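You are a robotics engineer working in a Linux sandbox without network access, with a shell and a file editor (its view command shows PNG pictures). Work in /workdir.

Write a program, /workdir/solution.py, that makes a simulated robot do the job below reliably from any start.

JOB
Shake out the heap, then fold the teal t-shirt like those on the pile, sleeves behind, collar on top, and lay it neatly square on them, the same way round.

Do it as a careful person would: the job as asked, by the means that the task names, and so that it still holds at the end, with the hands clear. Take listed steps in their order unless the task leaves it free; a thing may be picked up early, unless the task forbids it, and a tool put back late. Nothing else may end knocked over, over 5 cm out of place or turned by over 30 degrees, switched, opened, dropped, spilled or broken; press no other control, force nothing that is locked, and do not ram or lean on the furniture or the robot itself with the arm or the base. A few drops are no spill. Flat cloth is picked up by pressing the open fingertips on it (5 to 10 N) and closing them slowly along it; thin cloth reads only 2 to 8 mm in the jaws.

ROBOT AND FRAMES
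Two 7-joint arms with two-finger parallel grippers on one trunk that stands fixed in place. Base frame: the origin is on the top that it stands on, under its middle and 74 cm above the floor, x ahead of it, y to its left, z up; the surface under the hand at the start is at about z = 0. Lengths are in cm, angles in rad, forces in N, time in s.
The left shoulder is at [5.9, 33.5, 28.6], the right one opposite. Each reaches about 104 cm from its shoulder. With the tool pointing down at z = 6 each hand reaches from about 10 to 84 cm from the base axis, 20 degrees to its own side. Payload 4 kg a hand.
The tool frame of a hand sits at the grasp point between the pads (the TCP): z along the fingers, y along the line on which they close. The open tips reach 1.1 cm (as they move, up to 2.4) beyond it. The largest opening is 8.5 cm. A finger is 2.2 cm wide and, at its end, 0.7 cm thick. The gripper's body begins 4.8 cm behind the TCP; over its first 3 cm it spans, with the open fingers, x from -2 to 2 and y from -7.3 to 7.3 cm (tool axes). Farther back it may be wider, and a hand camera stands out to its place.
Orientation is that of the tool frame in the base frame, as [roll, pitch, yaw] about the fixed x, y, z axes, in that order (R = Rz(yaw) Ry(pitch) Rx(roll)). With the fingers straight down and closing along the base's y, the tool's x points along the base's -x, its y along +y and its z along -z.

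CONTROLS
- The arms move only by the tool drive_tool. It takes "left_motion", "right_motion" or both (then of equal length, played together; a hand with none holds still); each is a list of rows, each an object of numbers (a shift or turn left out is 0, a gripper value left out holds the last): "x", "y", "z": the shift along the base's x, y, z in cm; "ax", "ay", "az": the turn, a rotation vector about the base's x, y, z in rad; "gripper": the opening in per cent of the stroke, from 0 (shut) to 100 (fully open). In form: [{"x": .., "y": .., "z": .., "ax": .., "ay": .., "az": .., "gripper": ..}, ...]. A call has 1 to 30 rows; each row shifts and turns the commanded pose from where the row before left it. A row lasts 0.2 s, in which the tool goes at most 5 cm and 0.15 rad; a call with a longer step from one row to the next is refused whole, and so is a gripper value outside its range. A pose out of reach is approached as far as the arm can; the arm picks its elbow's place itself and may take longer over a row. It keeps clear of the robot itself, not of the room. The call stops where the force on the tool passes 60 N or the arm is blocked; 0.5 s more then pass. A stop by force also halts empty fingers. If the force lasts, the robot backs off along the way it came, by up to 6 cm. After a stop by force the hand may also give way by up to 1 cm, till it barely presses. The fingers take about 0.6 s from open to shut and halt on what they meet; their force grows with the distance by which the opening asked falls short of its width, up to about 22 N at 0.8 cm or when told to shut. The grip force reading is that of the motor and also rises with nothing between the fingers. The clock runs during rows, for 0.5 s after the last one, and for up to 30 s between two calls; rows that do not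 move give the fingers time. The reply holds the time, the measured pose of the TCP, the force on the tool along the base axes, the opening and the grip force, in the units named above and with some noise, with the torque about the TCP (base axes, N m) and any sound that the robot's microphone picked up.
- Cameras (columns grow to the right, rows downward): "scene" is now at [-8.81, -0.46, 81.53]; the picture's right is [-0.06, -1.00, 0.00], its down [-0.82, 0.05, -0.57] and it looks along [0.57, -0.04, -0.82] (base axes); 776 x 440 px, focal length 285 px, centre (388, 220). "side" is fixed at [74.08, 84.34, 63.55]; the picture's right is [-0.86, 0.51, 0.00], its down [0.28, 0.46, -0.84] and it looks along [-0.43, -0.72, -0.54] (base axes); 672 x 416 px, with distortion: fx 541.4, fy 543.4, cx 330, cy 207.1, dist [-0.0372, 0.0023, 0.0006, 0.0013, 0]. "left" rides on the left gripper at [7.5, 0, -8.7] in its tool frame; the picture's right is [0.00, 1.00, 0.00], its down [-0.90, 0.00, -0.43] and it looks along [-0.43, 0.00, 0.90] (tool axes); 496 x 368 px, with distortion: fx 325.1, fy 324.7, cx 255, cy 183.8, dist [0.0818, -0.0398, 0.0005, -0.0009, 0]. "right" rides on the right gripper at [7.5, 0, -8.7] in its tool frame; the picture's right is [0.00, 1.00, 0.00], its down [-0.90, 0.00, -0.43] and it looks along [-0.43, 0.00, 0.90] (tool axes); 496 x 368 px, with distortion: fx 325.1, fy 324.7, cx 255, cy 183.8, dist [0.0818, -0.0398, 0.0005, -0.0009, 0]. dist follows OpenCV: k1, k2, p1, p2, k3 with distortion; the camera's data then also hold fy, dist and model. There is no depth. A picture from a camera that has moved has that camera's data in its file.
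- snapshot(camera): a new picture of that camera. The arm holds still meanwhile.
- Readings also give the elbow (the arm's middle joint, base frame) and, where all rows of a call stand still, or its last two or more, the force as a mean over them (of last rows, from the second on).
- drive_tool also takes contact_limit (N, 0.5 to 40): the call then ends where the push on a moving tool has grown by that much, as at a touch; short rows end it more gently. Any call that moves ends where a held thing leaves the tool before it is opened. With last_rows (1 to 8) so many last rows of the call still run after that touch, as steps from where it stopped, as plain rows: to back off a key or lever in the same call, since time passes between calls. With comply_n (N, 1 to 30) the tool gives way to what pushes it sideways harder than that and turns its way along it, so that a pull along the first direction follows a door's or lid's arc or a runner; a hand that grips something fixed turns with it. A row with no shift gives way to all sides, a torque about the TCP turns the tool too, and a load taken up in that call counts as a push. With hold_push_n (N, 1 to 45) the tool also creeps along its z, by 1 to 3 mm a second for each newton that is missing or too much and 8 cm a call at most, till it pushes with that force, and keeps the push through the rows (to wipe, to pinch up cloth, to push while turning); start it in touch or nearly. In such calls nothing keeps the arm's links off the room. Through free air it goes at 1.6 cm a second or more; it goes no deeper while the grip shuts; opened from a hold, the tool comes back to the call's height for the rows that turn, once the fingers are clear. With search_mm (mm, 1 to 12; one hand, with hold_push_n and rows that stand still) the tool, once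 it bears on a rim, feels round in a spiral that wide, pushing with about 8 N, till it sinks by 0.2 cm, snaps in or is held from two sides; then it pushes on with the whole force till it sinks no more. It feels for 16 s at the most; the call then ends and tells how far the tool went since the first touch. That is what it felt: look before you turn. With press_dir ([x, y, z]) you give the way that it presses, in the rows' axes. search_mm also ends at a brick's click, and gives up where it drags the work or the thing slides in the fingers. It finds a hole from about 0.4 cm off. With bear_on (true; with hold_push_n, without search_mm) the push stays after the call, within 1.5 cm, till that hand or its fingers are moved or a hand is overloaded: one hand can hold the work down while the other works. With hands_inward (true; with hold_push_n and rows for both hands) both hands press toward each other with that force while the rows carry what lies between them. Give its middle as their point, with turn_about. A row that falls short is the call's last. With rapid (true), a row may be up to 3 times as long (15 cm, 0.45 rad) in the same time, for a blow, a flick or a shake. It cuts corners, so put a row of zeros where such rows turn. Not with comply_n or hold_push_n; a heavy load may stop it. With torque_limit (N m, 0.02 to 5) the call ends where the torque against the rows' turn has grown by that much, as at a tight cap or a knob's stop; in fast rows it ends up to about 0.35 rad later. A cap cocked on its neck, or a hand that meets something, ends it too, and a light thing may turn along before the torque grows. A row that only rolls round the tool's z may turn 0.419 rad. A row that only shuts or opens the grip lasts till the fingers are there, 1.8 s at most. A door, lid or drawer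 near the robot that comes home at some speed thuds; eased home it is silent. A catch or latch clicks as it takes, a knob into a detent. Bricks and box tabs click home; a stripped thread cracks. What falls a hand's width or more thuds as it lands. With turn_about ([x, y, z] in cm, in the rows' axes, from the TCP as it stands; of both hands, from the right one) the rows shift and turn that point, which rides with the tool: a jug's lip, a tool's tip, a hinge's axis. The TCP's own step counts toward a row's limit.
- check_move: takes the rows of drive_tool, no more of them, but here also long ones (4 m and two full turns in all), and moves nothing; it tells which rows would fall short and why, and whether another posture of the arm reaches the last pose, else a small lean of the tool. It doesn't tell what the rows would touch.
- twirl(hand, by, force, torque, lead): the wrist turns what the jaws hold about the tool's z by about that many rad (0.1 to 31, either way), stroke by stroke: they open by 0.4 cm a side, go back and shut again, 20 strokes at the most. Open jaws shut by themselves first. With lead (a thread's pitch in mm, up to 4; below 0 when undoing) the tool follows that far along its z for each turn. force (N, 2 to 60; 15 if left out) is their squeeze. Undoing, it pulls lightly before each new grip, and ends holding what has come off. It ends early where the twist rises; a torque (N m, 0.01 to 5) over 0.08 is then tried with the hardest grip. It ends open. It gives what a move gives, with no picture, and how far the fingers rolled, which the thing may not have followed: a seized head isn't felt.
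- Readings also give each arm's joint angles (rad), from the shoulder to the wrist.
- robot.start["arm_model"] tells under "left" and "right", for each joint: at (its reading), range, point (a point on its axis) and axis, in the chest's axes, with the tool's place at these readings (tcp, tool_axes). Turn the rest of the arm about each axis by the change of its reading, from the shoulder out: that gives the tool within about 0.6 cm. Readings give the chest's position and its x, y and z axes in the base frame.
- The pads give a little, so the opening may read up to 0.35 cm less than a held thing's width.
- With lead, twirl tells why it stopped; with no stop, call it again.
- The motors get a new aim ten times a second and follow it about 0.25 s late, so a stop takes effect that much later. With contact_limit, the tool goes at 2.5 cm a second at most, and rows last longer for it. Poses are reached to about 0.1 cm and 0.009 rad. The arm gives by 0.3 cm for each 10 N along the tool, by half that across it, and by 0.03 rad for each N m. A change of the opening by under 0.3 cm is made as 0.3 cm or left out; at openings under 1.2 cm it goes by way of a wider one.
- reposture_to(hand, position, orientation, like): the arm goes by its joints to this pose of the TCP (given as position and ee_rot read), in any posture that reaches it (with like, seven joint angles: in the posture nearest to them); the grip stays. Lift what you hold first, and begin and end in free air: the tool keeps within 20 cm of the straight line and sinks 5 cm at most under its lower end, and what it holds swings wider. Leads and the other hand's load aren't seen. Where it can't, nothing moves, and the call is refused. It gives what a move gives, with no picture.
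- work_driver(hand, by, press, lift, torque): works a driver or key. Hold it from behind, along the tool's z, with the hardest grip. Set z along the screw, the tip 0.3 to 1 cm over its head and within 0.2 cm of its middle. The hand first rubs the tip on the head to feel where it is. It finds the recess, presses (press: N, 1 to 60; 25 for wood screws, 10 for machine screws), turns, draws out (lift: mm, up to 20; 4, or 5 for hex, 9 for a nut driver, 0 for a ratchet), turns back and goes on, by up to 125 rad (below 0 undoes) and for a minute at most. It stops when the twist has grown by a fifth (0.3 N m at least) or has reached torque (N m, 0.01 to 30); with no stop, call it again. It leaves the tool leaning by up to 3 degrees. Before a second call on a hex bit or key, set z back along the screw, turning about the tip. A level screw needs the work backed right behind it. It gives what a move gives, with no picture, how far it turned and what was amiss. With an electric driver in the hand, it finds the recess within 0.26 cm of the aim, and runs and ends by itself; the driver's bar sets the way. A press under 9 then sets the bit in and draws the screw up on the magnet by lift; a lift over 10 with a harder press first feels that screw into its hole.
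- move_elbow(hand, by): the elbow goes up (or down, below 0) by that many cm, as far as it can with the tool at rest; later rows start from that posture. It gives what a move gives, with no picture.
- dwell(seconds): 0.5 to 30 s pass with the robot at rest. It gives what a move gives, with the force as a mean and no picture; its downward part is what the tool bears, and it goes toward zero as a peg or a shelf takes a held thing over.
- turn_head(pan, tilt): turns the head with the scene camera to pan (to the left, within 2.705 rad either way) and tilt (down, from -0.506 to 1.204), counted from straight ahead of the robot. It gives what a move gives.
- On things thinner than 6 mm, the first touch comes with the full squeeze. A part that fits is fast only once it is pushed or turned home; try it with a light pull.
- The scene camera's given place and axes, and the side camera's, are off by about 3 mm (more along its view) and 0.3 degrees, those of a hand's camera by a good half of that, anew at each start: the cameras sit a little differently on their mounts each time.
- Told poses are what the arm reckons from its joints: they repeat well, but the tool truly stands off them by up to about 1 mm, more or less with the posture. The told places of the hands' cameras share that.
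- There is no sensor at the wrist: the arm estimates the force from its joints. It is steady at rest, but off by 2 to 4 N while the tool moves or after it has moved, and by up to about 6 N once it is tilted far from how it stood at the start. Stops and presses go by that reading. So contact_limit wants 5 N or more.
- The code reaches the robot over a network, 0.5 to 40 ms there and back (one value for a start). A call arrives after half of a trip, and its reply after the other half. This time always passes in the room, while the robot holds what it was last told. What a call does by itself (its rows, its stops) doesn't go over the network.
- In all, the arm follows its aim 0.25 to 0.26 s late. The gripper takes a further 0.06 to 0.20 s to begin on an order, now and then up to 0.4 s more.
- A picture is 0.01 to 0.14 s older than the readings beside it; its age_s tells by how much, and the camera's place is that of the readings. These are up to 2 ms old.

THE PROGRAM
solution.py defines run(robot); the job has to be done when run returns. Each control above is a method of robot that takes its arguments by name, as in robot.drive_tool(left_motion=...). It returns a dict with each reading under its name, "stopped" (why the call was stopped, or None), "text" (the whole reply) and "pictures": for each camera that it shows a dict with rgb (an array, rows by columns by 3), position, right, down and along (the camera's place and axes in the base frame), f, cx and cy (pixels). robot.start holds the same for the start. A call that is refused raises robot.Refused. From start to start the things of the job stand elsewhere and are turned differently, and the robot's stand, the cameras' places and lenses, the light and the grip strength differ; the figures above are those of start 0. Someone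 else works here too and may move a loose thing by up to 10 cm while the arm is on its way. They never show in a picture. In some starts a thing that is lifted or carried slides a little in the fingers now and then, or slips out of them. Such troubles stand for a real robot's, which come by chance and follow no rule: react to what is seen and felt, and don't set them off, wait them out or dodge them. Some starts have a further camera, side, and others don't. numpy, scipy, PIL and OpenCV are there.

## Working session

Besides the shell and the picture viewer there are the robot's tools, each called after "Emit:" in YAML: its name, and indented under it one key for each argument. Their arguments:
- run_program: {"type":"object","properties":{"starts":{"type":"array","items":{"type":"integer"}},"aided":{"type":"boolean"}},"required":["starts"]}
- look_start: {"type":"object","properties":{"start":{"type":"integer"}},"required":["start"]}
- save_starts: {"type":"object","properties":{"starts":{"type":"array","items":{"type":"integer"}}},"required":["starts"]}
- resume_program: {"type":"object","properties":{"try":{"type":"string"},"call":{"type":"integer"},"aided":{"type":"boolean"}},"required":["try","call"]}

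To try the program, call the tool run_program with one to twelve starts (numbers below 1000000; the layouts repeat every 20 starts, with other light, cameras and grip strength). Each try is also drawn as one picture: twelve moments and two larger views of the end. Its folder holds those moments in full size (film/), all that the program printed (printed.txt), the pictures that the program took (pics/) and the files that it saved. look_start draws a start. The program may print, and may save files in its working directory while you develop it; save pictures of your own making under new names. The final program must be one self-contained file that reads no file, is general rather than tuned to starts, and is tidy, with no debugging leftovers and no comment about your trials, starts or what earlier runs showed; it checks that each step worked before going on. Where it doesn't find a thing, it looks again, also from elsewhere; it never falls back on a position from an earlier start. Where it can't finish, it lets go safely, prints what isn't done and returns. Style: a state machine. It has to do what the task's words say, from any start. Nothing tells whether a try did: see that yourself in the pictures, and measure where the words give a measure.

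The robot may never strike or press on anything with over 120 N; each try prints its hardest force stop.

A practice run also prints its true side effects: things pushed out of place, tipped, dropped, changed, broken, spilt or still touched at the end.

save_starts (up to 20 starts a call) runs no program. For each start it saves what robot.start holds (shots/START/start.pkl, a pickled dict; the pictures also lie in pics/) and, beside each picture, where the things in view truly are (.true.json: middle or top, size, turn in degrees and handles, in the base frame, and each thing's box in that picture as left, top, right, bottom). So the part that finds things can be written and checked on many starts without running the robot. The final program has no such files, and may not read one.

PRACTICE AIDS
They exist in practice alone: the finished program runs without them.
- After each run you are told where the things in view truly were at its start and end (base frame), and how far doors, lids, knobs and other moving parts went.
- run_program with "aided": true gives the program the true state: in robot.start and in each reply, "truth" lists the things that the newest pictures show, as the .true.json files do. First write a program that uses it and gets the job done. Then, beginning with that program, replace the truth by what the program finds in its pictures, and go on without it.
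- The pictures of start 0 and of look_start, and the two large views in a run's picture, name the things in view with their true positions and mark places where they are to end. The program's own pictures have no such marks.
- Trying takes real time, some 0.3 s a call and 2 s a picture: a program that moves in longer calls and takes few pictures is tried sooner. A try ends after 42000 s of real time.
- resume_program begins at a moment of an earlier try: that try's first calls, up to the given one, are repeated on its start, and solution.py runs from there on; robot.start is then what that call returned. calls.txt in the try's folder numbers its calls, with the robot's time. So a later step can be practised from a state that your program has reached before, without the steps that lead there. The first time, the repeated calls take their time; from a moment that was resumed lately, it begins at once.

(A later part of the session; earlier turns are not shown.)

```bash
cd /workdir && cat src/d_arms.py src/e_plan.py
```

```text
# ---------------------------------------------------------------- moving

STEADY, BRISK, FAST, JERK = 3.2, 4.8, 9.0, 14.5      # cm a row
TRAVEL_HEIGHT = 16.0
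STROKE, PRESS, CLOSING_ROWS = 8.5, 7.0, 8
LEAST_HOLD = 0.08                                    # the jaws' opening that tells of cloth in them
PARKED = {"left": poses((42, 44), 28, 0.0), "right": poses((42, -44), 28, 0.0)}
PARKED_JOINTS = [-0.3, 0.35, 0.0, 1.7, 0.0, 1.1, 0.3]


class Setback(Exception):
    """A step has not worked; the job goes on from what is seen then."""


class Pinch:
    """A way to pinch cloth: the jaws' opening in per cent, their height before they press, and the inset from the edge."""

    def __init__(self, opening, hover, inset=0.0):
        self.opening, self.hover, self.inset = opening, hover, inset
        self.half_width = STROKE * opening / 200
        self.gathered = inset + self.half_width          # how much of the edge it takes between the jaws


def leg(goals=None, speed=BRISK, rows=1, grip=None):
    """A straight stretch to the poses {hand: pose}; grip is an opening for the hands of the move."""
    return goals or {}, speed, rows, grip


def at(paths, index):
    return {hand: path[index] for hand, path in paths.items()}


def moved(goals, xy=(0.0, 0.0), z=0.0):
    return {hand: shifted(pose, xy, z) for hand, pose in goals.items()}


def shaking(goals, strokes, depth):
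    return [leg(rows=1)] + [leg(moved(goals, z=-depth), JERK), leg(goals, JERK)] * strokes


class Arms:
    """Both arms, with the poses that they were last told."""

    def __init__(self, robot):
        self.robot, self.reading, self.pose = robot, robot.start, {}
        for hand in HANDS:
            roll = self.reading[hand + "_joint angles"][6] * (-1 if hand == "left" else 1)
            place = np.array(self.reading[hand + "_position"])
            self.pose[hand] = poses(place[:2], place[2], azimuth(hand, place) + roll)
            self.pose[hand] = self.measured(hand)

    def measured(self, hand):
        axes = Rotation.from_euler("xyz", self.reading[hand + "_ee_rot"]).as_matrix()
        tip = np.array(self.reading[hand + "_position"]) + TCP_TO_TIP * axes[:, 2]
        lean = lean_towards(axes[:2, 2], np.arctan2(length(axes[:2, 2]), -axes[2, 2]))
        upright = Rotation.from_rotvec(at_height(-lean, 0.0)).apply(axes[:, 0])
        told = self.pose[hand][3]
        return poses(tip[:2], tip[2], told + wrap(heading_of(upright) - told), lean)

    def opening(self, hand):
        return self.reading[hand + "_grip_width"]

    def drive(self, rows, **options):
        self.reading = self.robot.drive_tool(**{h + "_motion": r for h, r in rows.items()}, **options)
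        return self.reading["stopped"]

    def steps(self, start, goal, count):
        """The shifts and turns of count equal steps."""
        way = np.linspace(start, goal, count + 1)
        axes = tool_axes(way)
        turns = Rotation.from_matrix(axes[1:] @ np.swapaxes(axes[:-1], 1, 2)).as_rotvec()
        return np.diff(way[:, :3] - TCP_TO_TIP * axes[..., 2], axis=0), turns

    def rows_for(self, legs, hands):
        """The rows of each hand for legs, the leg that each row belongs to, and the poses at the end."""
        rows, owners, here = {hand: [] for hand in hands}, [], dict(self.pose)
        for number, (goals, speed, count, grip) in enumerate(legs):
            there = {hand: np.array(goals.get(hand, here[hand])) for hand in hands}
            for pose in there.values():
                pose[2] = max(pose[2], 0.0)
            most_turn = 0.145 if speed <= BRISK else 0.3
            while True:
                steps = {hand: self.steps(here[hand], there[hand], count) for hand in hands}
                excess = max(max(length(shifts).max() / speed, length(turns).max() / most_turn)
                             for shifts, turns in steps.values())
                if excess <= 1:
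                    break
                count = max(count + 1, int(count * excess))
            for hand, (shifts, turns) in steps.items():
                for step in np.round(np.c_[shifts, turns], 5):
                    row = dict(zip(("x", "y", "z", "ax", "ay", "az"), map(float, step)))
                    rows[hand].append(row if grip is None else dict(row, gripper=grip))
            owners += [number] * count
            here.update(there)
        return rows, owners, here

    def move(self, *legs, **options):
        """Runs legs, skipping a goal on the way that is out of reach.

        Raises Setback where the arms miss the last goal or are stopped, save by a contact limit."""
        hands = [hand for hand in HANDS if any(hand in goals for goals, *_ in legs)]
        rows, owners, end = self.rows_for(legs, hands)
        rapid = {"rapid": True} if any(speed > BRISK for _, speed, *_ in legs) else {}
        for first in range(0, len(owners), 30):
            stopped = self.drive({hand: r[first:first + 30] for hand, r in rows.items()}, **options, **rapid)
            short = re.search(r"out of reach[^\n]*?row (\d+)", self.reading["text"])
            if stopped or short:
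                break
        self.pose = end
        miss = max(length((self.measured(hand) - end[hand])[:3]) for hand in hands)
        if stopped or short or miss > 2.5:
            self.settle(hands)
        if stopped and "contact_limit" not in options:
            raise Setback(stopped)
        if not stopped and short:
            rest = legs[owners[first + int(short[1]) - 1] + 1:]
            if any(goals for goals, *_ in rest):
                return self.move(*rest, **options)
        if not stopped and miss > 2.5:
            raise Setback("an arm fell short of its goal")
        return stopped

    def settle(self, hands):
        """Takes the measured poses as the told ones."""
        for hand in hands:
            self.pose[hand] = self.measured(hand)

    def unwound(self, paths):
        """The paths with whole turns taken off their headings, so that the last joints can follow."""
        result = {}
        for hand, path in paths.items():
            roll = np.unwrap(path[:, 3] - np.unwrap(azimuth(hand, path)))
            turns = np.round((roll.max() + roll.min()) / (4 * np.pi))
            result[hand] = path - poses((0, 0), 0, 2 * np.pi * turns)
        return result

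    def route(self, goals, grip=None):
        """Legs that take empty hands over everything on the table to their goals."""
        start = dict(self.pose, **self.lifted({hand: self.pose[hand] for hand in goals}))
        end = dict(start, **self.lifted(goals))
        routes = [[start, end]]
        for hand, other in (HANDS, HANDS[::-1]):
            routes.append([start, {hand: end[hand], other: start[other]}, end])
            routes.append([start, {hand: end[hand], other: PARKED[other]}, end])
        routes.append([start, PARKED, end])

        def margin(route):
            return ease({hand: np.concatenate([np.linspace(a[hand], b[hand], 8)
                                               for a, b in zip(route, route[1:])]) for hand in HANDS})

        best = max(routes, key=lambda route: min(margin(route), 1.0) - 0.01 * len(route))
        return [leg(stop, FAST, grip=grip if i else None) for i, stop in enumerate(best)]

    def travel(self, goals, grip=None):
        self.move(*self.route(goals, grip=grip))

    def twisted(self, hand):
        return abs(self.reading[hand + "_joint angles"][2]) > 0.9

    def park(self):
        """Takes both hands out of the head camera's view, and gives twisted arms their plain posture."""
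        try:
            self.travel(PARKED, grip=100)
        except Setback as setback:
            print(f"On the way to the side: {setback}")
        for hand in HANDS:
            if self.twisted(hand) or length((self.measured(hand) - PARKED[hand])[:4]) > 2.5:
                self.reading = self.robot.reposture_to(
                    hand=hand, position=shifted(PARKED[hand], z=TCP_TO_TIP)[:3].tolist(), like=PARKED_JOINTS,
                    orientation=Rotation.from_matrix(tool_axes(PARKED[hand])).as_euler("xyz").tolist())
                self.pose[hand] = PARKED[hand]
                self.settle([hand])

    def approach(self, goals, pinch):
        """Brings the open fingertips to hover over the goals, with the elbows up."""
        above = moved(goals, z=pinch.hover)
        everyone = dict(PARKED, **{hand: in_reach(hand, pose) for hand, pose in moved(above, z=4.0).items()})
        self.move(*self.route(everyone, grip=pinch.opening), leg(everyone, FAST), leg(above, 2.1))
        for hand in goals:
            wrist = above[hand][:3] - WRIST_TO_TIP * pointing(above[hand][4:])
            if self.twisted(hand) and elbow_for(hand, wrist)[2] > self.reading[hand + "_elbow"][2] + 3.0:
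                self.reading = self.robot.move_elbow(hand=hand, by=30.0)

    def pinch(self, hands, pinch):
        """Presses the hovering fingertips on the cloth and closes them slowly.

        The closing rows sway by a trifle, as a row at rest would wait for the fingers."""
        rows = [{"z": 0.0}] * int(4 + 3.5 * pinch.hover)
        rows += [{"x": 0.08 * (-1) ** i, "gripper": max(pinch.opening * (1 - i / CLOSING_ROWS), 0.0)}
                 for i in range(1, CLOSING_ROWS + 3)]
        stopped = self.drive({hand: rows for hand in hands}, hold_push_n=PRESS, press_dir=[0, 0, -1])
        self.settle(hands)
        for hand in hands:
            self.pose[hand][2] -= 0.25
        if stopped:
            raise Setback(stopped)
        if not all(map(self.holds, hands)):
            self.drive({hand: [{"gripper": 0.0}] for hand in hands})

    def follow(self, paths, speeds, opening):
        """Takes held cloth along the last stretches of paths, lets go of it and draws the fingers off."""
        self.move(*[leg(at(paths, i - len(speeds) - 2), speed) for i, speed in enumerate(speeds)])
        self.check_hold(paths)
        off, up = ({hand: in_reach(hand, path[i]) for hand, path in paths.items()} for i in (-2, -1))
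        self.move(leg(at(paths, -3), grip=opening), leg(off, 1.5), leg(up), leg(self.lifted(up), grip=100))
        self.shed(paths)

    @staticmethod
    def lifted(goals, height=TRAVEL_HEIGHT):
        return {hand: in_reach(hand, shifted(pose, z=height - pose[2])) if pose[2] < height else pose
                for hand, pose in goals.items()}

    def snagged(self, hand):
        """Whether cloth covers an open fingertip."""
        picture = self.robot.snapshot(camera=hand)["pictures"][hand]
        pose = self.measured(hand)
        spots = np.array(list(itertools.product([0.5, 0.9], [-4.4, 4.4], [-3.6, -3.0, -2.4])))
        column, row, _ = project(picture, pose[:3] + spots @ tool_axes(pose).T)
        colour = cv2.blur(picture["rgb"], (3, 3))[row.astype(int), column.astype(int)].astype(float)
        return np.count_nonzero(is_teal(colour) & (colour[:, 1] > 40)) >= 3

    def shed(self, hands):
        """Shakes off cloth that has caught on the open fingers."""
        for height in (26.0, 36.0, 46.0):
            caught = {hand: self.pose[hand] for hand in hands if self.snagged(hand)}
            if not caught:
                return
            print("Cloth has caught on a finger.")
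            high = {hand: reaching(hand, pose) for hand, pose in self.lifted(caught, height).items()}
            self.move(leg(high), *shaking(high, 2, 10.0))

    def release(self, hands):
        """Opens the hands where they are and lifts them off the cloth."""
        shut = [hand for hand in hands if self.opening(hand) < 3.0]
        if shut:
            self.drive({hand: [{"gripper": 50}] for hand in shut})
            self.settle(shut)
            self.move(leg(self.lifted({hand: self.pose[hand] for hand in shut}, 8.0)),
                      leg(self.lifted({hand: self.pose[hand] for hand in shut}), rows=2, grip=100))
            self.shed(shut)

    def holds(self, hand):
        return LEAST_HOLD < self.opening(hand) < 2.5

    def check_hold(self, hands):
        for hand in hands:
            if not self.holds(hand):
                raise Setback(f"the {hand} hand holds no cloth")

    def picture(self, camera):
        picture = dict(self.robot.snapshot(camera=camera)["pictures"][camera])
        spheres = [MAST[:6]]
        for hand in HANDS:
            body = arm_spheres(hand, self.measured(hand), np.array(self.reading[hand + "_elbow"]))
            spheres.append(body[:10] if hand == camera else body)
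        picture["free"] = unblocked(picture, np.concatenate(spheres), camera in HANDS)
        return picture

    def overhead(self, points, heights=(40, 46, 52, 58, 64, 70)):
        """A picture straight down on the points, taken from a little behind them, with the hand that can best."""
        if any(map(self.twisted, HANDS)):
            self.park()
        middle, best = (points.min(0) + points.max(0)) / 2, None
        choices = np.meshgrid(np.linspace(-2.2, 2.2, 17), np.linspace(-0.05, 0.25, 4), heights)
        roll, back, height = (choice.ravel() for choice in choices)
        for hand in HANDS:
            other = HANDS[hand == "left"]
            heading = heading_of(middle - SHOULDER[hand][:2]) + roll
            ways = direction(heading)
            camera = middle - (back * height)[:, None] * ways
            options = poses(camera, height, heading, lean_towards(ways, CAMERA_TILT))
            options[:, :3] -= tool_axes(options) @ CAMERA_ON_HAND
            sights = (points - camera[:, None]) / height[:, None, None]
            up, aside = np.sum(sights * ways[:, None], -1), np.abs(np.sum(sights * left_of(ways)[:, None], -1))
            framed = np.min([0.68 - aside, 0.5 - np.abs(up), np.maximum(up + 0.1, 0.28 - aside)], axis=(0, 2))
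            wrist = options[:, :2] - WRIST_TO_TIP * pointing(options[:, 4:])[:, :2]
            margin = np.min([ease({hand: options[:, None], other: PARKED[other][None, None]}) - 1.0,
                             0.5 * (length(wrist - SHOULDER[hand][:2]) - 16), 0.5 * framed * height], axis=0)
            margin = np.minimum(margin, 1.5) - 0.2 * np.abs(roll) - 0.03 * height
            if best is None or margin.max() > best[0]:
                best = margin.max(), hand, options[margin.argmax()]
        self.travel(dict(PARKED, **{best[1]: best[2]}), grip=100)
        return best[1], self.picture(best[1])


# ---------------------------------------------------------------- planning
# Tracks are the ways (2, n, 6) of two pinched points, in pattern axes or in those of a lay.
# The last two poses of a track that lays cloth down are those by which the open hand leaves it.

AT_TIP, AT_END, AT_CORNER = Pinch(55, 1.4, 2.8), Pinch(50, 1.1, 2.4), Pinch(44, 0.7)
AT_SIDE, AT_HEM, AT_FOLD, ON_PILE = Pinch(42, 0.7, 0.6), Pinch(42, 0.9, 0.8), Pinch(62, 1.3, 1.5), Pinch(60, 2.0)
GRIP_SPACING = 7.5           # of the hands from the middle line, where they hold an end of the folded shirt
SPLAY = 0.1                  # the lean that keeps the wrists apart there
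BOARD_RIM = np.array([2.7, 1.3])         # by so much the board is longer and wider than the shirts on it
LANE = np.array([[-9, 23.0], [9, 23], [9, -31], [-9, -31]])          # the shirt drawn out by one hand
LANE_ENDS = np.array([[0, 21.0], [0, -29]])
SHEET = np.array([[-27, 23.0], [27, 23], [16, -9], [-16, -9]])       # the shirt laid down by its two ends


class Hold:
    """Two corners by which the shirt is hung up.

    They are pinched at insets, and the cloth then hangs from the points, so deep and so far beyond the hands.
    It is pulled no wider than widest, shaken with so many strokes and dragged so far as it is laid down."""

    def __init__(self, corners, insets, points, depth, overhang, widest, strokes, drag):
        self.corners, self.insets, self.points = np.array(corners), np.array(insets), np.array(points)
        self.depth, self.overhang, self.span = depth, overhang, length(self.points[1] - self.points[0])
        self.widest, self.strokes, self.drag = widest, strokes, drag

    def axes(self, side):
        """The points on one side of the pattern, the line through them and the way out of the shirt."""
        points = on_side(self.points, side)
        line = unit(points[1] - points[0])
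        return points, line, left_of(line) * np.sign(left_of(line) @ (points[0] - MIDDLE))

    def side_for(self, line, front):
        """The side whose lay puts the front down, for hands along a line and the way that the front faces."""
        _, own_line, out = self.axes(1)
        return int(np.sign((left_of(own_line) @ out) * (left_of(line) @ front)))

    def tracks(self, side, span):
        points, line, out = self.axes(side)
        ends = points.mean(0) + np.outer([-0.5, 0.5], line * span)
        return np.array([lay_track(end, out, self.depth, heading_of(line), self.drag, sign * line)
                         for sign, end in zip((1, -1), ends)])


BY_SIDE = Hold([HEM, CUFF], [[-0.7, 1.6], [-1.7, -0.6]], [[15.0, 1.4], [19.6, 41.8]],
               depth=47.0, overhang=2.0, widest=42.0, strokes=1, drag=5.0)
BY_HEM = Hold([HEM, -HEM], [[-1.5, 0.7], [1.5, 0.7]], [[15.4, 2.4], [-15.4, 2.4]],
              depth=43.0, overhang=5.0, widest=35.0, strokes=0, drag=6.0)


def carried(start, end, shares):
    """Poses (2, n, 6) on the way between two pairs of poses, which keep their distance as the pair turns."""
    shares, lines = np.asarray(shares, float), [pair[1, :2] - pair[0, :2] for pair in (start, end)]
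    way = start[:, None] + (end - start)[:, None] * shares[:, None]
    half = 0.5 * np.interp(shares, [0, 1], length(np.array(lines)))[:, None] * direction(
        heading_of(lines[0]) + shares * wrap(heading_of(lines[1]) - heading_of(lines[0])))
    way[..., :2] = way[..., :2].mean(0) + np.array([-half, half])
    return way


def with_leaving(track, off, rise, up=(0.0, 0.0)):
    """The track, and then the poses that draw the open fingers off the cloth and up, with these level shifts."""
    clear = shifted(track[-1], off, rise)
    return np.r_[track, [clear, shifted(clear, up, 6.0)]]


def lay_track(end, way, depth, heading, drag, inward=(0.0, 0.0)):
    """Lays cloth that hangs depth below the hand along the way, so that the hand ends at end.

    The hand leaves inward, which frees a finger that has got between the two plies."""
    back = np.array([depth + drag, depth + drag, 0.5 * depth + 0.7 * drag, 5.0, 0.0])
    z = np.array([depth + 5.0, depth + 1.0, 0.5 * depth, 3.5, 1.0])
    return with_leaving(poses(end - back[:, None] * way, z, heading), way + inward, 1.5, inward)


def arc(start, end, floor, heading, lean=(0.0, 0.0)):
    """A track over a half circle from start to end, which it reaches at the height floor."""
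    turn = np.linspace(0, np.pi, 7)
    way, radius = unit(np.subtract(end, start)), length(np.subtract(end, start)) / 2
    z = 0.85 * radius * np.sin(turn) + floor * np.minimum(turn, 1.0)
    return poses(start + way * radius * (1 - np.cos(turn))[:, None], z, heading, lean)


def side_fold_tracks(side, starts=None, crease=10.4):
    """Folds one side, with its sleeve, over onto the back."""
    starts = on_side([[16.4, 1.5], [22.0, 35.0]], side) if starts is None else starts
    tracks = []
    for start in starts:
        held = side * start[0] - AT_SIDE.half_width
        tracks.append(with_leaving(arc(start, [side * (2 * crease - held), start[1]], 1.3, np.pi / 2),
                                   [-side * 5.0, 0.0], 0.5))
    return np.array(tracks)


def half_fold_tracks(hem=(-1.0, -1.0), crease=22.0, spacing=8.7):
    """Folds the hem up to the shoulders."""
    tracks = []
    for side, edge in zip((1, -1), hem):
        start, end = [side * spacing, edge + AT_HEM.inset], [side * spacing, 2 * crease - edge - AT_HEM.gathered]
        tracks.append(with_leaving(arc(start, end, 1.8, 0.0, lean_towards([-side, 0], SPLAY)), [0.0, 2.5], 0.3))
    return np.array(tracks)


def pair(along, z, lean=0.0):
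    """Tracks of both hands on an end of the folded shirt; along and lean may differ between the hands."""
    along, lean = (np.broadcast_to(values, (2, len(z))) for values in (along, lean))
    return np.array([poses(np.c_[np.full(len(z), side * GRIP_SPACING), along[i]], z, 0.0,
                           lean_towards([-side, 0], SPLAY) + lean_towards([0, 1.0], lean[i]))
                     for i, side in enumerate((1, -1))])


def lifting_tracks(fold=(22.0, 22.0)):
    """Lifts the folded shirt by its fold till it hangs."""
    along = np.array(fold)[:, None] + AT_FOLD.inset + [0.0, 1.0, 2.0, 1.0]
    return pair(along, [0.0, 5.0, 15.0, 27.0], [0.1, 0.1, 0.0, 0.0])


def stacking_tracks(top, end, leans):
    """Lays the hanging folded shirt from the collar end of a pile that is top high, till the hands are at end."""
    along = np.r_[-7.0, end * np.array([0.0, 0.36, 0.68, 0.86, 1.0])]
    z = top + np.array([20.7, 18.0, 14.0, 7.5, 4.0, 2.2])
    tracks = pair(along, z, np.outer(leans, [0.0, 0.2, 0.6, 1.0, 1.0, 1.0]))
    return np.array([with_leaving(track, [0.0, 2.5], 1.0) for track in tracks])


LEANS = list(itertools.product((0.0, 0.3, 0.55), repeat=2))


def dotted(polygon):
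    """Points on and within a polygon."""
    rim = np.concatenate([np.linspace(a, b, int(length(b - a) / 4) + 1, endpoint=False)
                          for a, b in zip(polygon, np.roll(polygon, -1, 0))])
    centre = polygon.mean(0)
    return np.r_[rim, centre + 0.6 * (rim[::2] - centre), [centre]]


def merit(*margins):
    """Margins as one figure, in which the tightest counts most."""
    return -2 * np.log(np.sum(np.exp(-np.array(margins) / 2), axis=0))


class Planner:
    """Chooses where on the free table the shirt is laid."""

    def __init__(self, table, pile):
        distances = np.array([length(PLACES - SHOULDER[hand][:2]) for hand in HANDS]).min(0)
        self.pile, self.off_pile = pile, -signed_distance(filled(pile.footprint(BOARD_RIM)))
        self.on_table = signed_distance(table)
        self.room = signed_distance(table & ~filled(pile.footprint(1.3)) & (length(PLACES) > 7.5)
                                    & (PLACES[..., 0] > 0.0) & (distances > 6.0) & (distances < 71.0))
        self.lanes = self.places(LANE, [(LANE_ENDS[0], LANE_ENDS[1] + [u, 0]) for u in (-4, 4)])
        self.sheets = self.places(SHEET, [SHEET[:2], SHEET[1:3], SHEET[::3], SHEET[2:]])
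        stackings = pile.frame.tracks(np.array([stacking_tracks(pile.top, 19.5, leans) for leans in LEANS]))
        self.first = max(HANDS, key=lambda hand: best_margin(stackings, [hand]).max())
        flats, clearance = self.roomy(np.clip(PATTERN, [-22, 0], [22, 99]) * [1, 1.03] - [0, 0.5], 5, 24)
        askew = np.abs(wrap(flats.neck - pile.frame.neck))
        lay = self.margin(flats.tracks(BY_HEM.tracks(1, 34.0)[:, [0, 4]]))
        self.flats = self.best_of(flats, merit(clearance + 1.0, lay + 2.0, *self.folding_margins(flats)) - 1.5 * askew)
        self.best_flat = Frame(self.flats[0].middle[0], self.flats[0].neck[0])
        spreads, clearance = self.roomy(np.clip(PATTERN, [-23, 0], [23, 42]), 10, 24)
        lift = self.margin(spreads.tracks(poses(BY_HEM.points[:, None], [0.0, 12.0])))
        turn = np.abs(wrap(spreads.neck - self.best_flat.neck))
        self.spreads = self.best_of(spreads, merit(clearance, lift, 8 * (1.7 - turn)))

    def clear(self, tracks):
        """How far the fingertips on tracks (..., 2, n, 6) keep off the pile."""
        return np.maximum(sample(self.off_pile, tracks[..., :2]) - 2.0,
                          tracks[..., 2] - self.pile.top - 1.0).min((-1, -2))

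    def margin(self, tracks, firsts=HANDS):
        return np.minimum(best_margin(tracks, firsts), self.clear(tracks) + 1.0)

    def places(self, polygon, pairs):
        """Frames for a shape of the shirt, and their merit where it is to be pinched again at pairs of points."""
        frames, clearance = self.roomy(polygon, 15, 50)
        tracks = [frames.tracks(poses(np.array(pair), 0.0, heading_of(pair[1] - pair[0]))[:, None]) for pair in pairs]
        return self.best_of(frames, merit(clearance, *(self.margin(track) for track in tracks)))

    @staticmethod
    def best_of(frames, merits):
        best = np.argsort(-merits)[:160]
        return Frame(frames.middle[best], frames.neck[best]), merits[best]

    def roomy(self, polygon, step, keep):
        """For each turn, the few frames in which a polygon has the most room, and that room."""
        middles = PLACES[::8, ::8][self.room[::8, ::8] > -30].reshape(-1, 2)
        middles = middles[(middles[:, 0] > 8) & (np.abs(middles[:, 1]) < 45)]
        points, found = dotted(polygon) - MIDDLE, []
        for neck in np.radians(np.arange(0, 360, step)):
            room = sample(self.room, middles[:, None] + turned(points, neck - np.pi / 2))
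            clearance = room.min(1) + 0.02 * np.minimum(room, 8).mean(1)
            found += [(*middles[i], neck, clearance[i]) for i in np.argsort(-clearance)[:keep]]
        found = np.array(found)
        found = found[found[:, 3] > min(found[:, 3].max(), 2.0) - 5.0]
        return Frame(found[:, :2], found[:, 2]), found[:, 3]

    def folding_margins(self, frames):
        """The margins of the folds, and of taking the folded shirt to the pile."""
        for tracks in (side_fold_tracks(1), side_fold_tracks(-1), half_fold_tracks()):
            yield self.margin(frames.tracks(tracks[:, [0, 3, 6]]))
        yield self.margin(frames.tracks(lifting_tracks()[:, ::3]), [self.first])
        yield 8 * (1.6 - np.abs(wrap(frames.neck - self.pile.frame.neck)))

    def stacking(self, frame, fold, end):
        """The margin and the paths that take the folded shirt by its fold and lay it on the pile."""
        lifting, options = frame.tracks(lifting_tracks(fold)), []
        for leans in LEANS:
            laying = self.pile.frame.tracks(stacking_tracks(self.pile.top, end, leans))
            laying[..., 3] = lifting[0, 0, 3] + wrap(laying[0, 0, 3] - lifting[0, 0, 3])
            between = carried(lifting[:, -1], laying[:, 0], [0.33, 0.67])
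            margin, paths = both_hands(np.concatenate([lifting, between, laying], 1), self.first)
            options.append((min(margin, 1.0) - 0.5 * sum(leans), margin, paths))
        return max(options, key=lambda option: option[0])[1:]

    def lane(self, hand):
        """The path on which one hand draws the hanging shirt out over the table."""
        frames, merits = self.lanes
        paths = frames.tracks(lay_track(MIDDLE, np.array([0.0, 1.0]), 54.0, 0.0, 3.0))
        paths[..., 3] = azimuth(hand, paths)
        paths = reaching(hand, paths)
        margin = ease({hand: finer(paths), HANDS[hand == "left"]: PARKED[HANDS[hand == "left"]][None, None]})
        inland = sample(self.on_table, paths[:, 0, :2]) - 4.0
        return paths[merit(merits, margin, inland, self.clear(paths[:, None])).argmax()]

    def two_hand_lay(self, places, tracks, first, now, overhang=0.0):
        """The best lay at one of the places for hands that are at the poses now, with the hand first on track 0."""
        hands = (first, HANDS[first == "left"])
        tracks = places[0].tracks(tracks)
        line = heading_of(now[hands[1]][:2] - now[hands[0]][:2])
        turn = wrap(heading_of(tracks[:, 1, 0, :2] - tracks[:, 0, 0, :2]) - line)
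        paths = {}
        for i, hand in enumerate(hands):
            tracks[:, i, :, 3] = (now[hand][3] + turn)[:, None]
            paths[hand] = reaching(hand, tracks[:, i])
        whole = {hand: finer(np.concatenate([np.broadcast_to(now[hand], path[:, :1].shape), path[:, [0, 2, 5]]], 1))
                 for hand, path in paths.items()}
        ends = tracks[:, :, 0, :2]
        beyond = overhang * unit(ends[:, 1] - ends[:, 0])
        off_mast = length(np.linspace(ends[:, 0] - beyond, ends[:, 1] + beyond, 12)).min(0) - 3.0
        merits = merit(places[1], ease(whole), self.clear(tracks) + 1.0, off_mast, 10 * (1.9 - np.abs(turn)))
        best = merits.argmax()
        return merits[best], {hand: path[best] for hand, path in paths.items()}, best

    def sheet_lay(self, now):
        """The best lay of the shirt that hangs between its two ends."""
        half = length(now["left"][:2] - now["right"][:2]) / 2
        tracks = np.array([lay_track(MIDDLE + [sign * half, 0], np.array([0.0, 1.0]), 33.0, 0.0, 5.0, [-sign, 0])
                           for sign in (-1, 1)])
        return max((self.two_hand_lay(self.sheets, tracks, hand, now) for hand in HANDS), key=lambda lay: lay[0])

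    def flat_lay(self, hold, now, first, side):
        """The best lay of the shirt that hangs open."""
        tracks = hold.tracks(side, length(now["left"][:2] - now["right"][:2]))
        places = self.flats if hold is BY_HEM else self.spreads
        return self.two_hand_lay(places, tracks, first, now, hold.overhang)
```

```bash
cd /workdir && cat src/c_shirt.py; cat cs.py sv.py vs.py hs.py gw.py
```

```text
# ---------------------------------------------------------------- the shirt's pattern
# Pattern axes: u across the shirt, v from the hem to the neck. Face down, +u is the wearer's right.

HEM, CUFF = np.array([17.0, 0.0]), np.array([27.5, 33.0])
HALF_PATTERN = np.array([HEM, [17.0, 26.5], [20.6, 25.2], CUFF, [16.3, 41.8], [6.5, 45.5], [2.5, 44.0]])
PATTERN = np.r_[HALF_PATTERN, HALF_PATTERN[::-1] * [-1, 1]]
MIDDLE = np.array([0.0, 23.0])
PANEL = np.array([[-12.0, 4.0], [12.0, 4.0], [12.0, 38.0], [-12.0, 38.0]])      # what shows of the folded shirt
TORSO = np.arange(4.0, 21.0, 2.0)                                                # heights below the sleeves
BODY = np.arange(4.0, 40.0, 2.0)                                                 # heights below the shoulders


def on_side(point, side):
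    return np.asarray(point, float) * [side, 1]


class Frame:
    """Places of the pattern on the table; many at once where middle and neck have leading axes."""

    def __init__(self, middle, neck):
        self.middle, self.neck = np.asarray(middle, float), np.asarray(neck, float)

    def along(self, vectors):
        vectors = np.asarray(vectors, float)
        shape = self.neck.shape + (1,) * vectors.ndim
        return turned(vectors, self.neck.reshape(shape) - np.pi / 2)

    def to_table(self, points):
        points = np.asarray(points, float)
        shape = self.neck.shape + (1,) * (points.ndim - 1) + (2,)
        return self.middle.reshape(shape) + self.along(points - MIDDLE)

    def to_pattern(self, points):
        return turned(points - self.middle, np.pi / 2 - self.neck) + MIDDLE

    def tracks(self, local):
        """Poses given in pattern axes, on the table."""
        turn = self.neck.reshape(self.neck.shape + (1,) * (local.ndim - 1)) - np.pi / 2
        return poses(self.to_table(local[..., :2]), local[..., 2], local[..., 3] + turn,
                     self.along(local[..., 4:]))


def mirrored(points, normal, offset):
    return points - 2 * (points @ normal - offset)[..., None] * normal


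def folded_pattern(angle, offset):
    """The pattern about its middle, folded once: the part that stays and the flap."""
    normal, points = direction(angle), PATTERN - MIDDLE
    beyond = points @ normal - offset
    parts = ([], [])
    for i, j in zip(range(-1, len(points) - 1), range(len(points))):
        if (beyond[i] > 0) != (beyond[j] > 0):
            cut = points[i] + (points[j] - points[i]) * beyond[i] / (beyond[i] - beyond[j])
            parts[0].append(cut)
            parts[1].append(cut)
        parts[int(beyond[j] > 0)].append(points[j])
    return np.reshape(parts[0], (-1, 2)), mirrored(np.reshape(parts[1], (-1, 2)), normal, offset)


WINDOW, WINDOW_CELL, RAYS = 160, 0.5, 72


def drawn(polygons):
    """Polygons about the origin, drawn into a square window."""
    window = np.zeros((WINDOW, WINDOW), np.uint8)
    for polygon in polygons:
        if len(polygon) > 2:
            corners = (polygon[:, ::-1] / WINDOW_CELL + WINDOW // 2) * 64
            cv2.fillPoly(window, [corners.astype(np.int32)], 1, shift=6)
    return window


def star(window):
    """A window's centroid, and how far the shape reaches from it along each ray."""
    moments = cv2.moments(window, True)
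    centre = np.array([moments["m01"], moments["m10"]]) / moments["m00"]
    steps = np.arange(0, 80.0)
    rays = (centre + direction(np.arange(RAYS) * 2 * np.pi / RAYS)[:, None] * steps[:, None]).astype(np.float32)
    inside = cv2.remap(window, rays[..., 1], rays[..., 0], cv2.INTER_NEAREST)
    return (centre - WINDOW // 2) * WINDOW_CELL, (inside * steps).max(1) * WINDOW_CELL


class Fit:
    """The pattern, flat or folded once, as it fits an outline."""

    def __init__(self, values, cost, overlap):
        self.frame = Frame(values[:2], values[2] + np.pi / 2)
        self.fold = values[3:]
        self.cost, self.overlap = cost, overlap

    def beyond_fold(self, point):
        return (point - MIDDLE) @ direction(self.fold[0]) - self.fold[1]

    def layers(self):
        return [self.frame.to_table(part + MIDDLE) for part in folded_pattern(*self.fold)]

    def locate(self, point, vectors):
        """Where a point of the pattern lies, and how directions at it run."""
        vectors = np.asarray(vectors, float)
        if self.beyond_fold(point) > 0:
            normal = direction(self.fold[0])
            point = mirrored(point - MIDDLE, normal, self.fold[1]) + MIDDLE
            vectors = mirrored(vectors, normal, 0.0)
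        return self.frame.to_table(point), self.frame.along(vectors)

    def cover(self, point):
        """How deep a point of the pattern lies within the other layer."""
        other = self.layers()[int(self.beyond_fold(point) <= 0)]
        if len(other) < 3:
            return -np.inf
        place = self.locate(point, [0, 1])[0]
        return cv2.pointPolygonTest(other.astype(np.float32), tuple(map(float, place)), True)


class Matcher:
    """Fits the pattern to the shirt's outline."""

    NO_FOLD = (0.0, 99.0)

    def __init__(self):
        self.folds = [self.NO_FOLD]
        for angle in np.radians(np.arange(0, 360, 7.5)):
            reach = ((PATTERN - MIDDLE) @ direction(angle)).max()
            self.folds += [(angle, offset) for offset in np.arange(0, reach - 3, 2.0)]
        centres, stars = zip(*(star(drawn(folded_pattern(*fold))) for fold in self.folds))
        self.centres, self.stars = np.array(centres), np.array(stars)

    def fit(self, mask, seen, flat):
        """Fits to a mask, the best first."""
        origin = PLACES[mask].mean(0)
        places = origin + WINDOW_CELL * (np.moveaxis(np.indices((WINDOW, WINDOW)), 0, -1) - WINDOW // 2)
        depth, known = sample(signed_distance(mask), places), sample(seen | mask, places)
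        shape = (depth > -0.2).astype(np.uint8)
        weight = (known * np.minimum(0.5 + np.abs(depth), 3.0)).astype(np.float32)
        centre, reach = star(shape)
        count = 1 if flat else len(self.folds)
        misses = np.stack([np.abs(self.stars[:count] - np.roll(reach, -k)).mean(1) for k in range(RAYS)], 1)

        def model(values):
            fold = values[3:] if len(values) > 3 else self.NO_FOLD
            return drawn([turned(part, values[2]) + values[:2] for part in folded_pattern(*fold)])

        def cost(values):
            return float(np.vdot(weight, model(values) ^ shape)) * WINDOW_CELL ** 2 / 170

        seeds = []
        for index in np.argsort(misses, axis=None)[:400]:
            which, turn = divmod(index, RAYS)
            turn *= 2 * np.pi / RAYS
            seed = np.r_[centre - turned(self.centres[which], turn), turn, self.folds[which]]
            if len(seeds) < (2 if flat else 10) and all(
                    max(abs(wrap(seed[2] - s[2])), abs(wrap(seed[3] - s[3]))) > 0.4 for s in seeds):
                seeds.append(seed)
        fits = []
        for seed in seeds:
            seed = seed[:3] if flat else seed
            simplex = np.r_[[seed], seed + np.diag([1.5, 1.5, 0.08, 0.1, 1.5][:len(seed)])]
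            best = minimize(cost, seed, method="Nelder-Mead",
                            options=dict(initial_simplex=simplex, maxfev=220, xatol=0.01, fatol=0.002))
            ours, theirs = (model(best.x) > 0) & known, shape > 0
            values = np.r_[best.x[:2] + origin, best.x[2:], self.NO_FOLD if flat else ()]
            fits.append(Fit(values, best.fun, np.sum(ours & theirs) / np.sum(ours | theirs)))
        return sorted(fits, key=lambda fit: fit.cost)


class Shape:
    """The shirt as it lies, in the axes of a frame.

    The frame is first squared up to both sides at the heights, or so that the side +u comes to lie at edge."""

    def __init__(self, mask, frame, heights, edge=None):
        self.mask, self.frame, self.heights = mask, frame, heights
        self.points = frame.to_pattern(PLACES[mask])
        for _ in range(2):
            line = self.sides().mean(0) if edge is None else self.sides()[0] - edge
            slope, offset = np.polyfit(heights - MIDDLE[1], line, 1)
            self.frame = Frame(self.frame.to_table(MIDDLE + [offset, 0]), self.frame.neck - np.clip(slope, -0.2, 0.2))
            self.points = self.frame.to_pattern(PLACES[mask])

    def reach(self, axis, sign, stations):
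        """The shirt's last coordinate along an axis, at stations on the other axis."""
        lines = [self.points[np.abs(self.points[:, 1 - axis] - station) < 0.4, axis] for station in stations]
        return np.array([sign * np.max(sign * line) if len(line) else MIDDLE[axis] for line in lines])

    def sides(self):
        return np.array([self.reach(0, side, self.heights) for side in (1, -1)])

    def widths(self):
        return -np.diff(self.sides(), axis=0)[0]

    def ends(self, across):
        return np.array([self.reach(1, sign, across) for sign in (-1, 1)])

    def sleeve(self, side):
        """The outermost place at which a sleeve can be pinched."""
        inner = on_side(self.frame.to_pattern(PLACES[morph(self.mask, cv2.MORPH_ERODE, 1.0)]), side)
        inner = inner[np.abs(inner[:, 1] - 35.0) < 6.0]
        out = inner[:, 0] - 0.25 * np.abs(inner[:, 1] - 36.0)
        return on_side(inner[out > out.max() - 0.2].mean(0), side)


def creased(view, region):
    """The share of a region that lies in the shade of a crease."""
    light = np.log(view.colour[..., 1:].sum(-1))
    weight = region.astype(np.float32)
    around = cv2.GaussianBlur(light * weight, (0, 0), 2.0 / CELL) / (cv2.GaussianBlur(weight, (0, 0), 2.0 / CELL) + 1e-6)
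    return np.mean((cv2.GaussianBlur(light, (0, 0), 0.3 / CELL) - around)[region] < -0.07)


def corner_near(rim, place, outward, radius):
    """The outline's outermost point in a direction near a place, or None where it has no corner."""
    near = rim[length(rim - place) < radius]
    if not len(near):
        return None
    out = near @ outward
    corner = near[out > out.max() - 0.25].mean(0)
    return corner if length(corner - place) < radius - 0.6 else None


def tip_of(mask, towards):
    """The mask's outermost point in a direction, and the way that it points."""
    rim, points = outline(mask), PLACES[mask]
    out = rim @ towards
    near = rim[(out > out.max() - 0.4) & (length(rim - rim[out.argmax()]) < 3)]
    tip = near.mean(0)
    return tip, unit(tip - points[length(points - tip) < 5].mean(0))


def longest_way(mask):
    """The direction and length of a mask's longest chord."""
    corners = hull(outline(mask))
    chords = (corners[:, None] - corners).reshape(-1, 2)
    chord = chords[length(chords).argmax()]
    return unit(chord), length(chord)
import sys,glob,pickle,re
from vis import *
# cs.py batch starts scale ncols [pile]: first check_stack picture (and the bare pile) in pile axes, with true corners
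rows=[]; sc=float(sys.argv[3])
ds=sorted(glob.glob(f'runs/{sys.argv[1]}_start*'),key=lambda d:int(d.split('start')[1]))
for d in ds:
    i=d.split('start')[1]
    if sys.argv[2]!='all' and i not in sys.argv[2].split(','): continue
    st=None; pile=None; pics=[]; k=0
    for l in open(d+'/log.txt'):
        if l.startswith('STATE'): st=l.split()[1]; k=0
        m=re.match(r'  pile \[(\S+), (\S+)\] collar (\S+) \[(\S+), (\S+)\] top (\S+)',l)
        if m and pile is None: pile=[float(x) for x in m.groups()]
        m=re.match(r'  (\d+) snap (left|right)',l)
        if m and (st=='check_stack' or st=='survey' and len(sys.argv)>5):
            k+=1
            if k==1: pics.append((st,m[1],m[2]))
    if not any(p[0]=='check_stack' for p in pics): continue
    for st,n,h in pics:
        a=pickle.load(open(f'{d}/snap_{int(n):03d}_{h}.pkl','rb')); c=a['pictures'][h]; T=a['T']
        mid=np.array(pile[:2]); ang=np.radians(pile[2]); z=6.6 if st=='check_stack' else 4.4; R=17
        S=int(56*sc); V,U=np.meshgrid(np.linspace(R,-R,S),np.linspace(R,-R,S),indexing='ij'); e=np.array([np.cos(ang),np.sin(ang)]); f=np.array([-e[1],e[0]])
        P=mid+V[...,None]*e+U[...,None]*f; u,v=project(c,np.concatenate([P,np.full((S,S,1),z)],-1))
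        im=cv2.remap(c['rgb'],u.astype(np.float32),v.astype(np.float32),cv2.INTER_CUBIC); im=np.clip(im*(140/max(np.median(im[S//4:3*S//4,S//4:3*S//4,1]),70)),0,255).astype(np.uint8)
        px=lambda p:(int((R-(np.array(p[:2])-mid)@f)/2/R*S),int((R-(np.array(p[:2])-mid)@e)/2/R*S))
        if st=='check_stack' and T:
            for j,p in enumerate(T['own_corners']+[T['neck']]): cv2.circle(im,px(p),3,[(255,0,0),(255,0,0),(255,0,255),(255,0,255),(255,255,0)][j],-1)
            for p in T.get('corners',[]): cv2.drawMarker(im,px(p),(0,0,0),cv2.MARKER_CROSS,10,2)
        for t in a.get('truth',[]):
            if t['name'].startswith('folded') and t['centre'][2]>3:
                y=np.radians(t['yaw']); A=np.array([[np.cos(y),np.sin(y)],[-np.sin(y),np.cos(y)]])
                cv2.polylines(im,[np.array([px(q) for q in t['centre'][:2]+np.array([[1,1],[1,-1],[-1,-1],[-1,1]])*np.array(t['size'][:2])/2@A])],True,(255,255,255),1)
        cv2.putText(im,f"s{i} c{n}",(2,12),0,0.45,(255,255,0),1); rows.append(im)
save('v/a.png',sheet(rows,int(sys.argv[4]))); print(len(rows))
import sys,glob,pickle,re,json
from vis import *
from PIL import Image
# sv.py batch starts : oblique views of the pile after stacking (second check picture, scene, side)
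ims=[]
for i in sys.argv[2].split(','):
    d=f'runs/{sys.argv[1]}_start{i}'; st=None; pile=None; got=[]
    for l in open(d+'/log.txt'):
        if l.startswith('STATE'):
            if st=='check_stack': break
            st=l.split()[1]
        m=re.match(r'  pile \[(\S+), (\S+)\]',l)
        if m and pile is None: pile=[float(x) for x in m.groups()]
        m=re.match(r'  (\d+) snap (left|right)',l)
        if m and st in('stack','check_stack'): got.append((st,m[1],m[2]))
    for st,n,h in [g for g in got if g[0]=='check_stack'][1:2]:
        c=pickle.load(open(f'{d}/snap_{int(n):03d}_{h}.pkl','rb'))['pictures'][h]
        u,v=project(c,np.array([pile+[6.]])); r=125; im=cv2.getRectSubPix(c['rgb'],(2*r,2*r),(float(u[0]),float(v[0]))).astype(np.float32)
        g=np.median(im[80:170,80:170,1]); im=np.clip((im/g)**1.8*140,0,255).astype(np.uint8)
        im=cv2.resize(im,(400,400),interpolation=cv2.INTER_CUBIC); cv2.putText(im,f's{i}',(2,12),0,0.45,(255,255,0),1); ims.append(im)
save('v/a.png',sheet(ims,4))
import sys,glob,pickle
from vis import *
# vs.py batch starts(all or 1,2) after-states ncols scale : views that follow given states
ims=[]
ds=sorted(glob.glob(f'runs/{sys.argv[1]}_start*'),key=lambda d:int(d.split('start')[1]))
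if sys.argv[2]!='all': ds=[d for d in ds if d.split('start')[1] in sys.argv[2].split(',')]
for d in ds:
    for f in sorted(glob.glob(f'{d}/view_*.pkl')):
        v=pickle.load(open(f,'rb')); h=[x for x in v['hist'] if x!='let_go']
        if h[-2] not in sys.argv[3].split(','): continue
        im=v['colour'].astype(np.float32); 
        if v['shirt'] is not None: im*=min(150/np.median(im[v['shirt']][:,1]),1.8)
        im=np.clip(im,0,255).astype(np.uint8); im[~v['seen']]//=3
        if v['T']:
            for k,p in enumerate(v['T']['own_corners']+[v['T']['neck']]):
                cv2.circle(im,(int((p[1]+75)*4),int((p[0]+15)*4)),3,[(255,0,0),(255,0,0),(255,0,255),(255,0,255),(255,255,0)][k],-1)
        im=np.ascontiguousarray(im[60:360,150:450][::-1,::-1]); sc=float(sys.argv[5])
        im=cv2.resize(im,None,fx=sc,fy=sc,interpolation=cv2.INTER_AREA if sc<1 else cv2.INTER_CUBIC)
        cv2.putText(im,f"s{d.split('start')[1]} #{f.split('view_')[1][:2]} {h[-2][:9]}{'!' if v['hist'][-2]=='let_go' else ''} c{v['call']} {v['T'].get('lies_open','')}",(2,12),0,0.42,(255,255,0),1); ims.append(im)
save('v/a.png',sheet(ims,int(sys.argv[4]))); print(len(ims))
import sys,glob,re
for d in sorted(glob.glob(f'runs/{sys.argv[1]}_start*'),key=lambda d:int(d.split('start')[1])):
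    out=[]; clk=0
    for l in open(d+'/log.txt'):
        m=re.search(r' clk (\S+)',l)
        if m: clk=float(m[1])
        if l.startswith('STATE'):
            n=l.split()[1]
            if n not in('inspect','survey','let_go'): out.append({'smooth':'H','spread':'S','shake':'sh','stretch':'str','fold_first_side':f'F1@{clk:.0f}','fold_second_side':'F2','fold_half':'F3','check_stack':f'CHECK@{clk:.0f}'}.get(n,n))
        elif re.match(r'[a-z_]+: ',l): out.append('!('+l.split(': ',1)[1].strip().replace('the ','').replace(' hand holds no cloth',' empty')[:40]+')')
        elif l.startswith(('Cloth','GIVEUP','Traceback','On the way')): out.append('['+l.strip()[:22]+']')
    print('s'+d.split('start')[1]+':',' '.join(out))
import sys,glob,re
# gw.py batch : jaw widths call by call through each two-hand hang
for d in sorted(glob.glob(f'runs/{sys.argv[1]}_start*'),key=lambda d:int(d.split('start')[1])):
    st=None; out=[]
    def flush():
        if out and st in sys.argv[2].split(','): print('s'+d.split('start')[1],st[:7],' '.join(out))
    for l in open(d+'/log.txt'):
        if l.startswith('STATE'): flush(); st=l.split()[1]; out=[]
        m=re.match(r'  (\d+) \d+s clk \S+ drive (\d+) (\[.*?\]) l\[(.*?)\] w(\S+) F\[(.*?)\].* r\[(.*?)\] w(\S+) F\[(.*?)\] q3=\S+ q7=\S+ ?(.*)',l)
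        if m and min(float(m[5]),float(m[8]))<3:
            import numpy as np
            a,b=(np.array(eval(m[i])) for i in (4,7)); t='P' if 'hold' in m[3] else 'C' if 'contac' in m[3] else ''
            out.append((f'#{m[1]} ' if not out else '')+f"{t}{float(m[5]):.2f}/{float(m[8]):.2f}"+(f"(d{np.linalg.norm(a-b):.0f},F{np.linalg.norm(eval(m[6])):.0f}/{np.linalg.norm(eval(m[9])):.0f})" if t=='C' else '')+('*' if m[10].strip() and t!='C' else ''))
    flush()
```

```bash
cd /workdir && python hs.py 019 && python cs.py 019 all 6 6 pile
```

```text
s20: sh sh str S H F1@180 F2 F3 stack CHECK@269
s21: sh sh str H F1@152 F2 F3 stack CHECK@238
s25: sh str H sh sh str S H H S sh str S !(right empty) S !(right empty) [GIVEUP real time]
s26: sh sh str !(an arm fell short of its goal) str sh sh sh str !(an arm fell short of its goal) S S sh str sh str !(an arm fell short of its goal) [GIVEUP real time]
s27: sh sh sh str S H F1@205 F2 F3 stack CHECK@303
s29: sh sh str S S !(an arm fell short of its goal) H !(right empty) str S H H S F1@430 F2 F3 stack CHECK@534
s30: sh str H !(right empty) str S H F1@235 F2 F3 stack CHECK@328
s31: sh str H F1@122 F2 F3 stack CHECK@217
s32: sh sh str sh sh sh str sh str H F1@334 F2 F3 stack CHECK@440
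s33: sh str !(left empty) str !(left empty) str sh str sh str !(left empty) str S H S H F1@443 F2 F3 stack CHECK@531
s38: sh sh sh sh sh str sh str S sh str S !(right empty) str [GIVEUP real time]
s39: sh sh str sh str S S S H H S !(right empty) str S F1@457 F2 F3 stack !(stopped in row 1 (left hand): arm was bl) !(an arm fell short of its goal) CHECK@563
18
```

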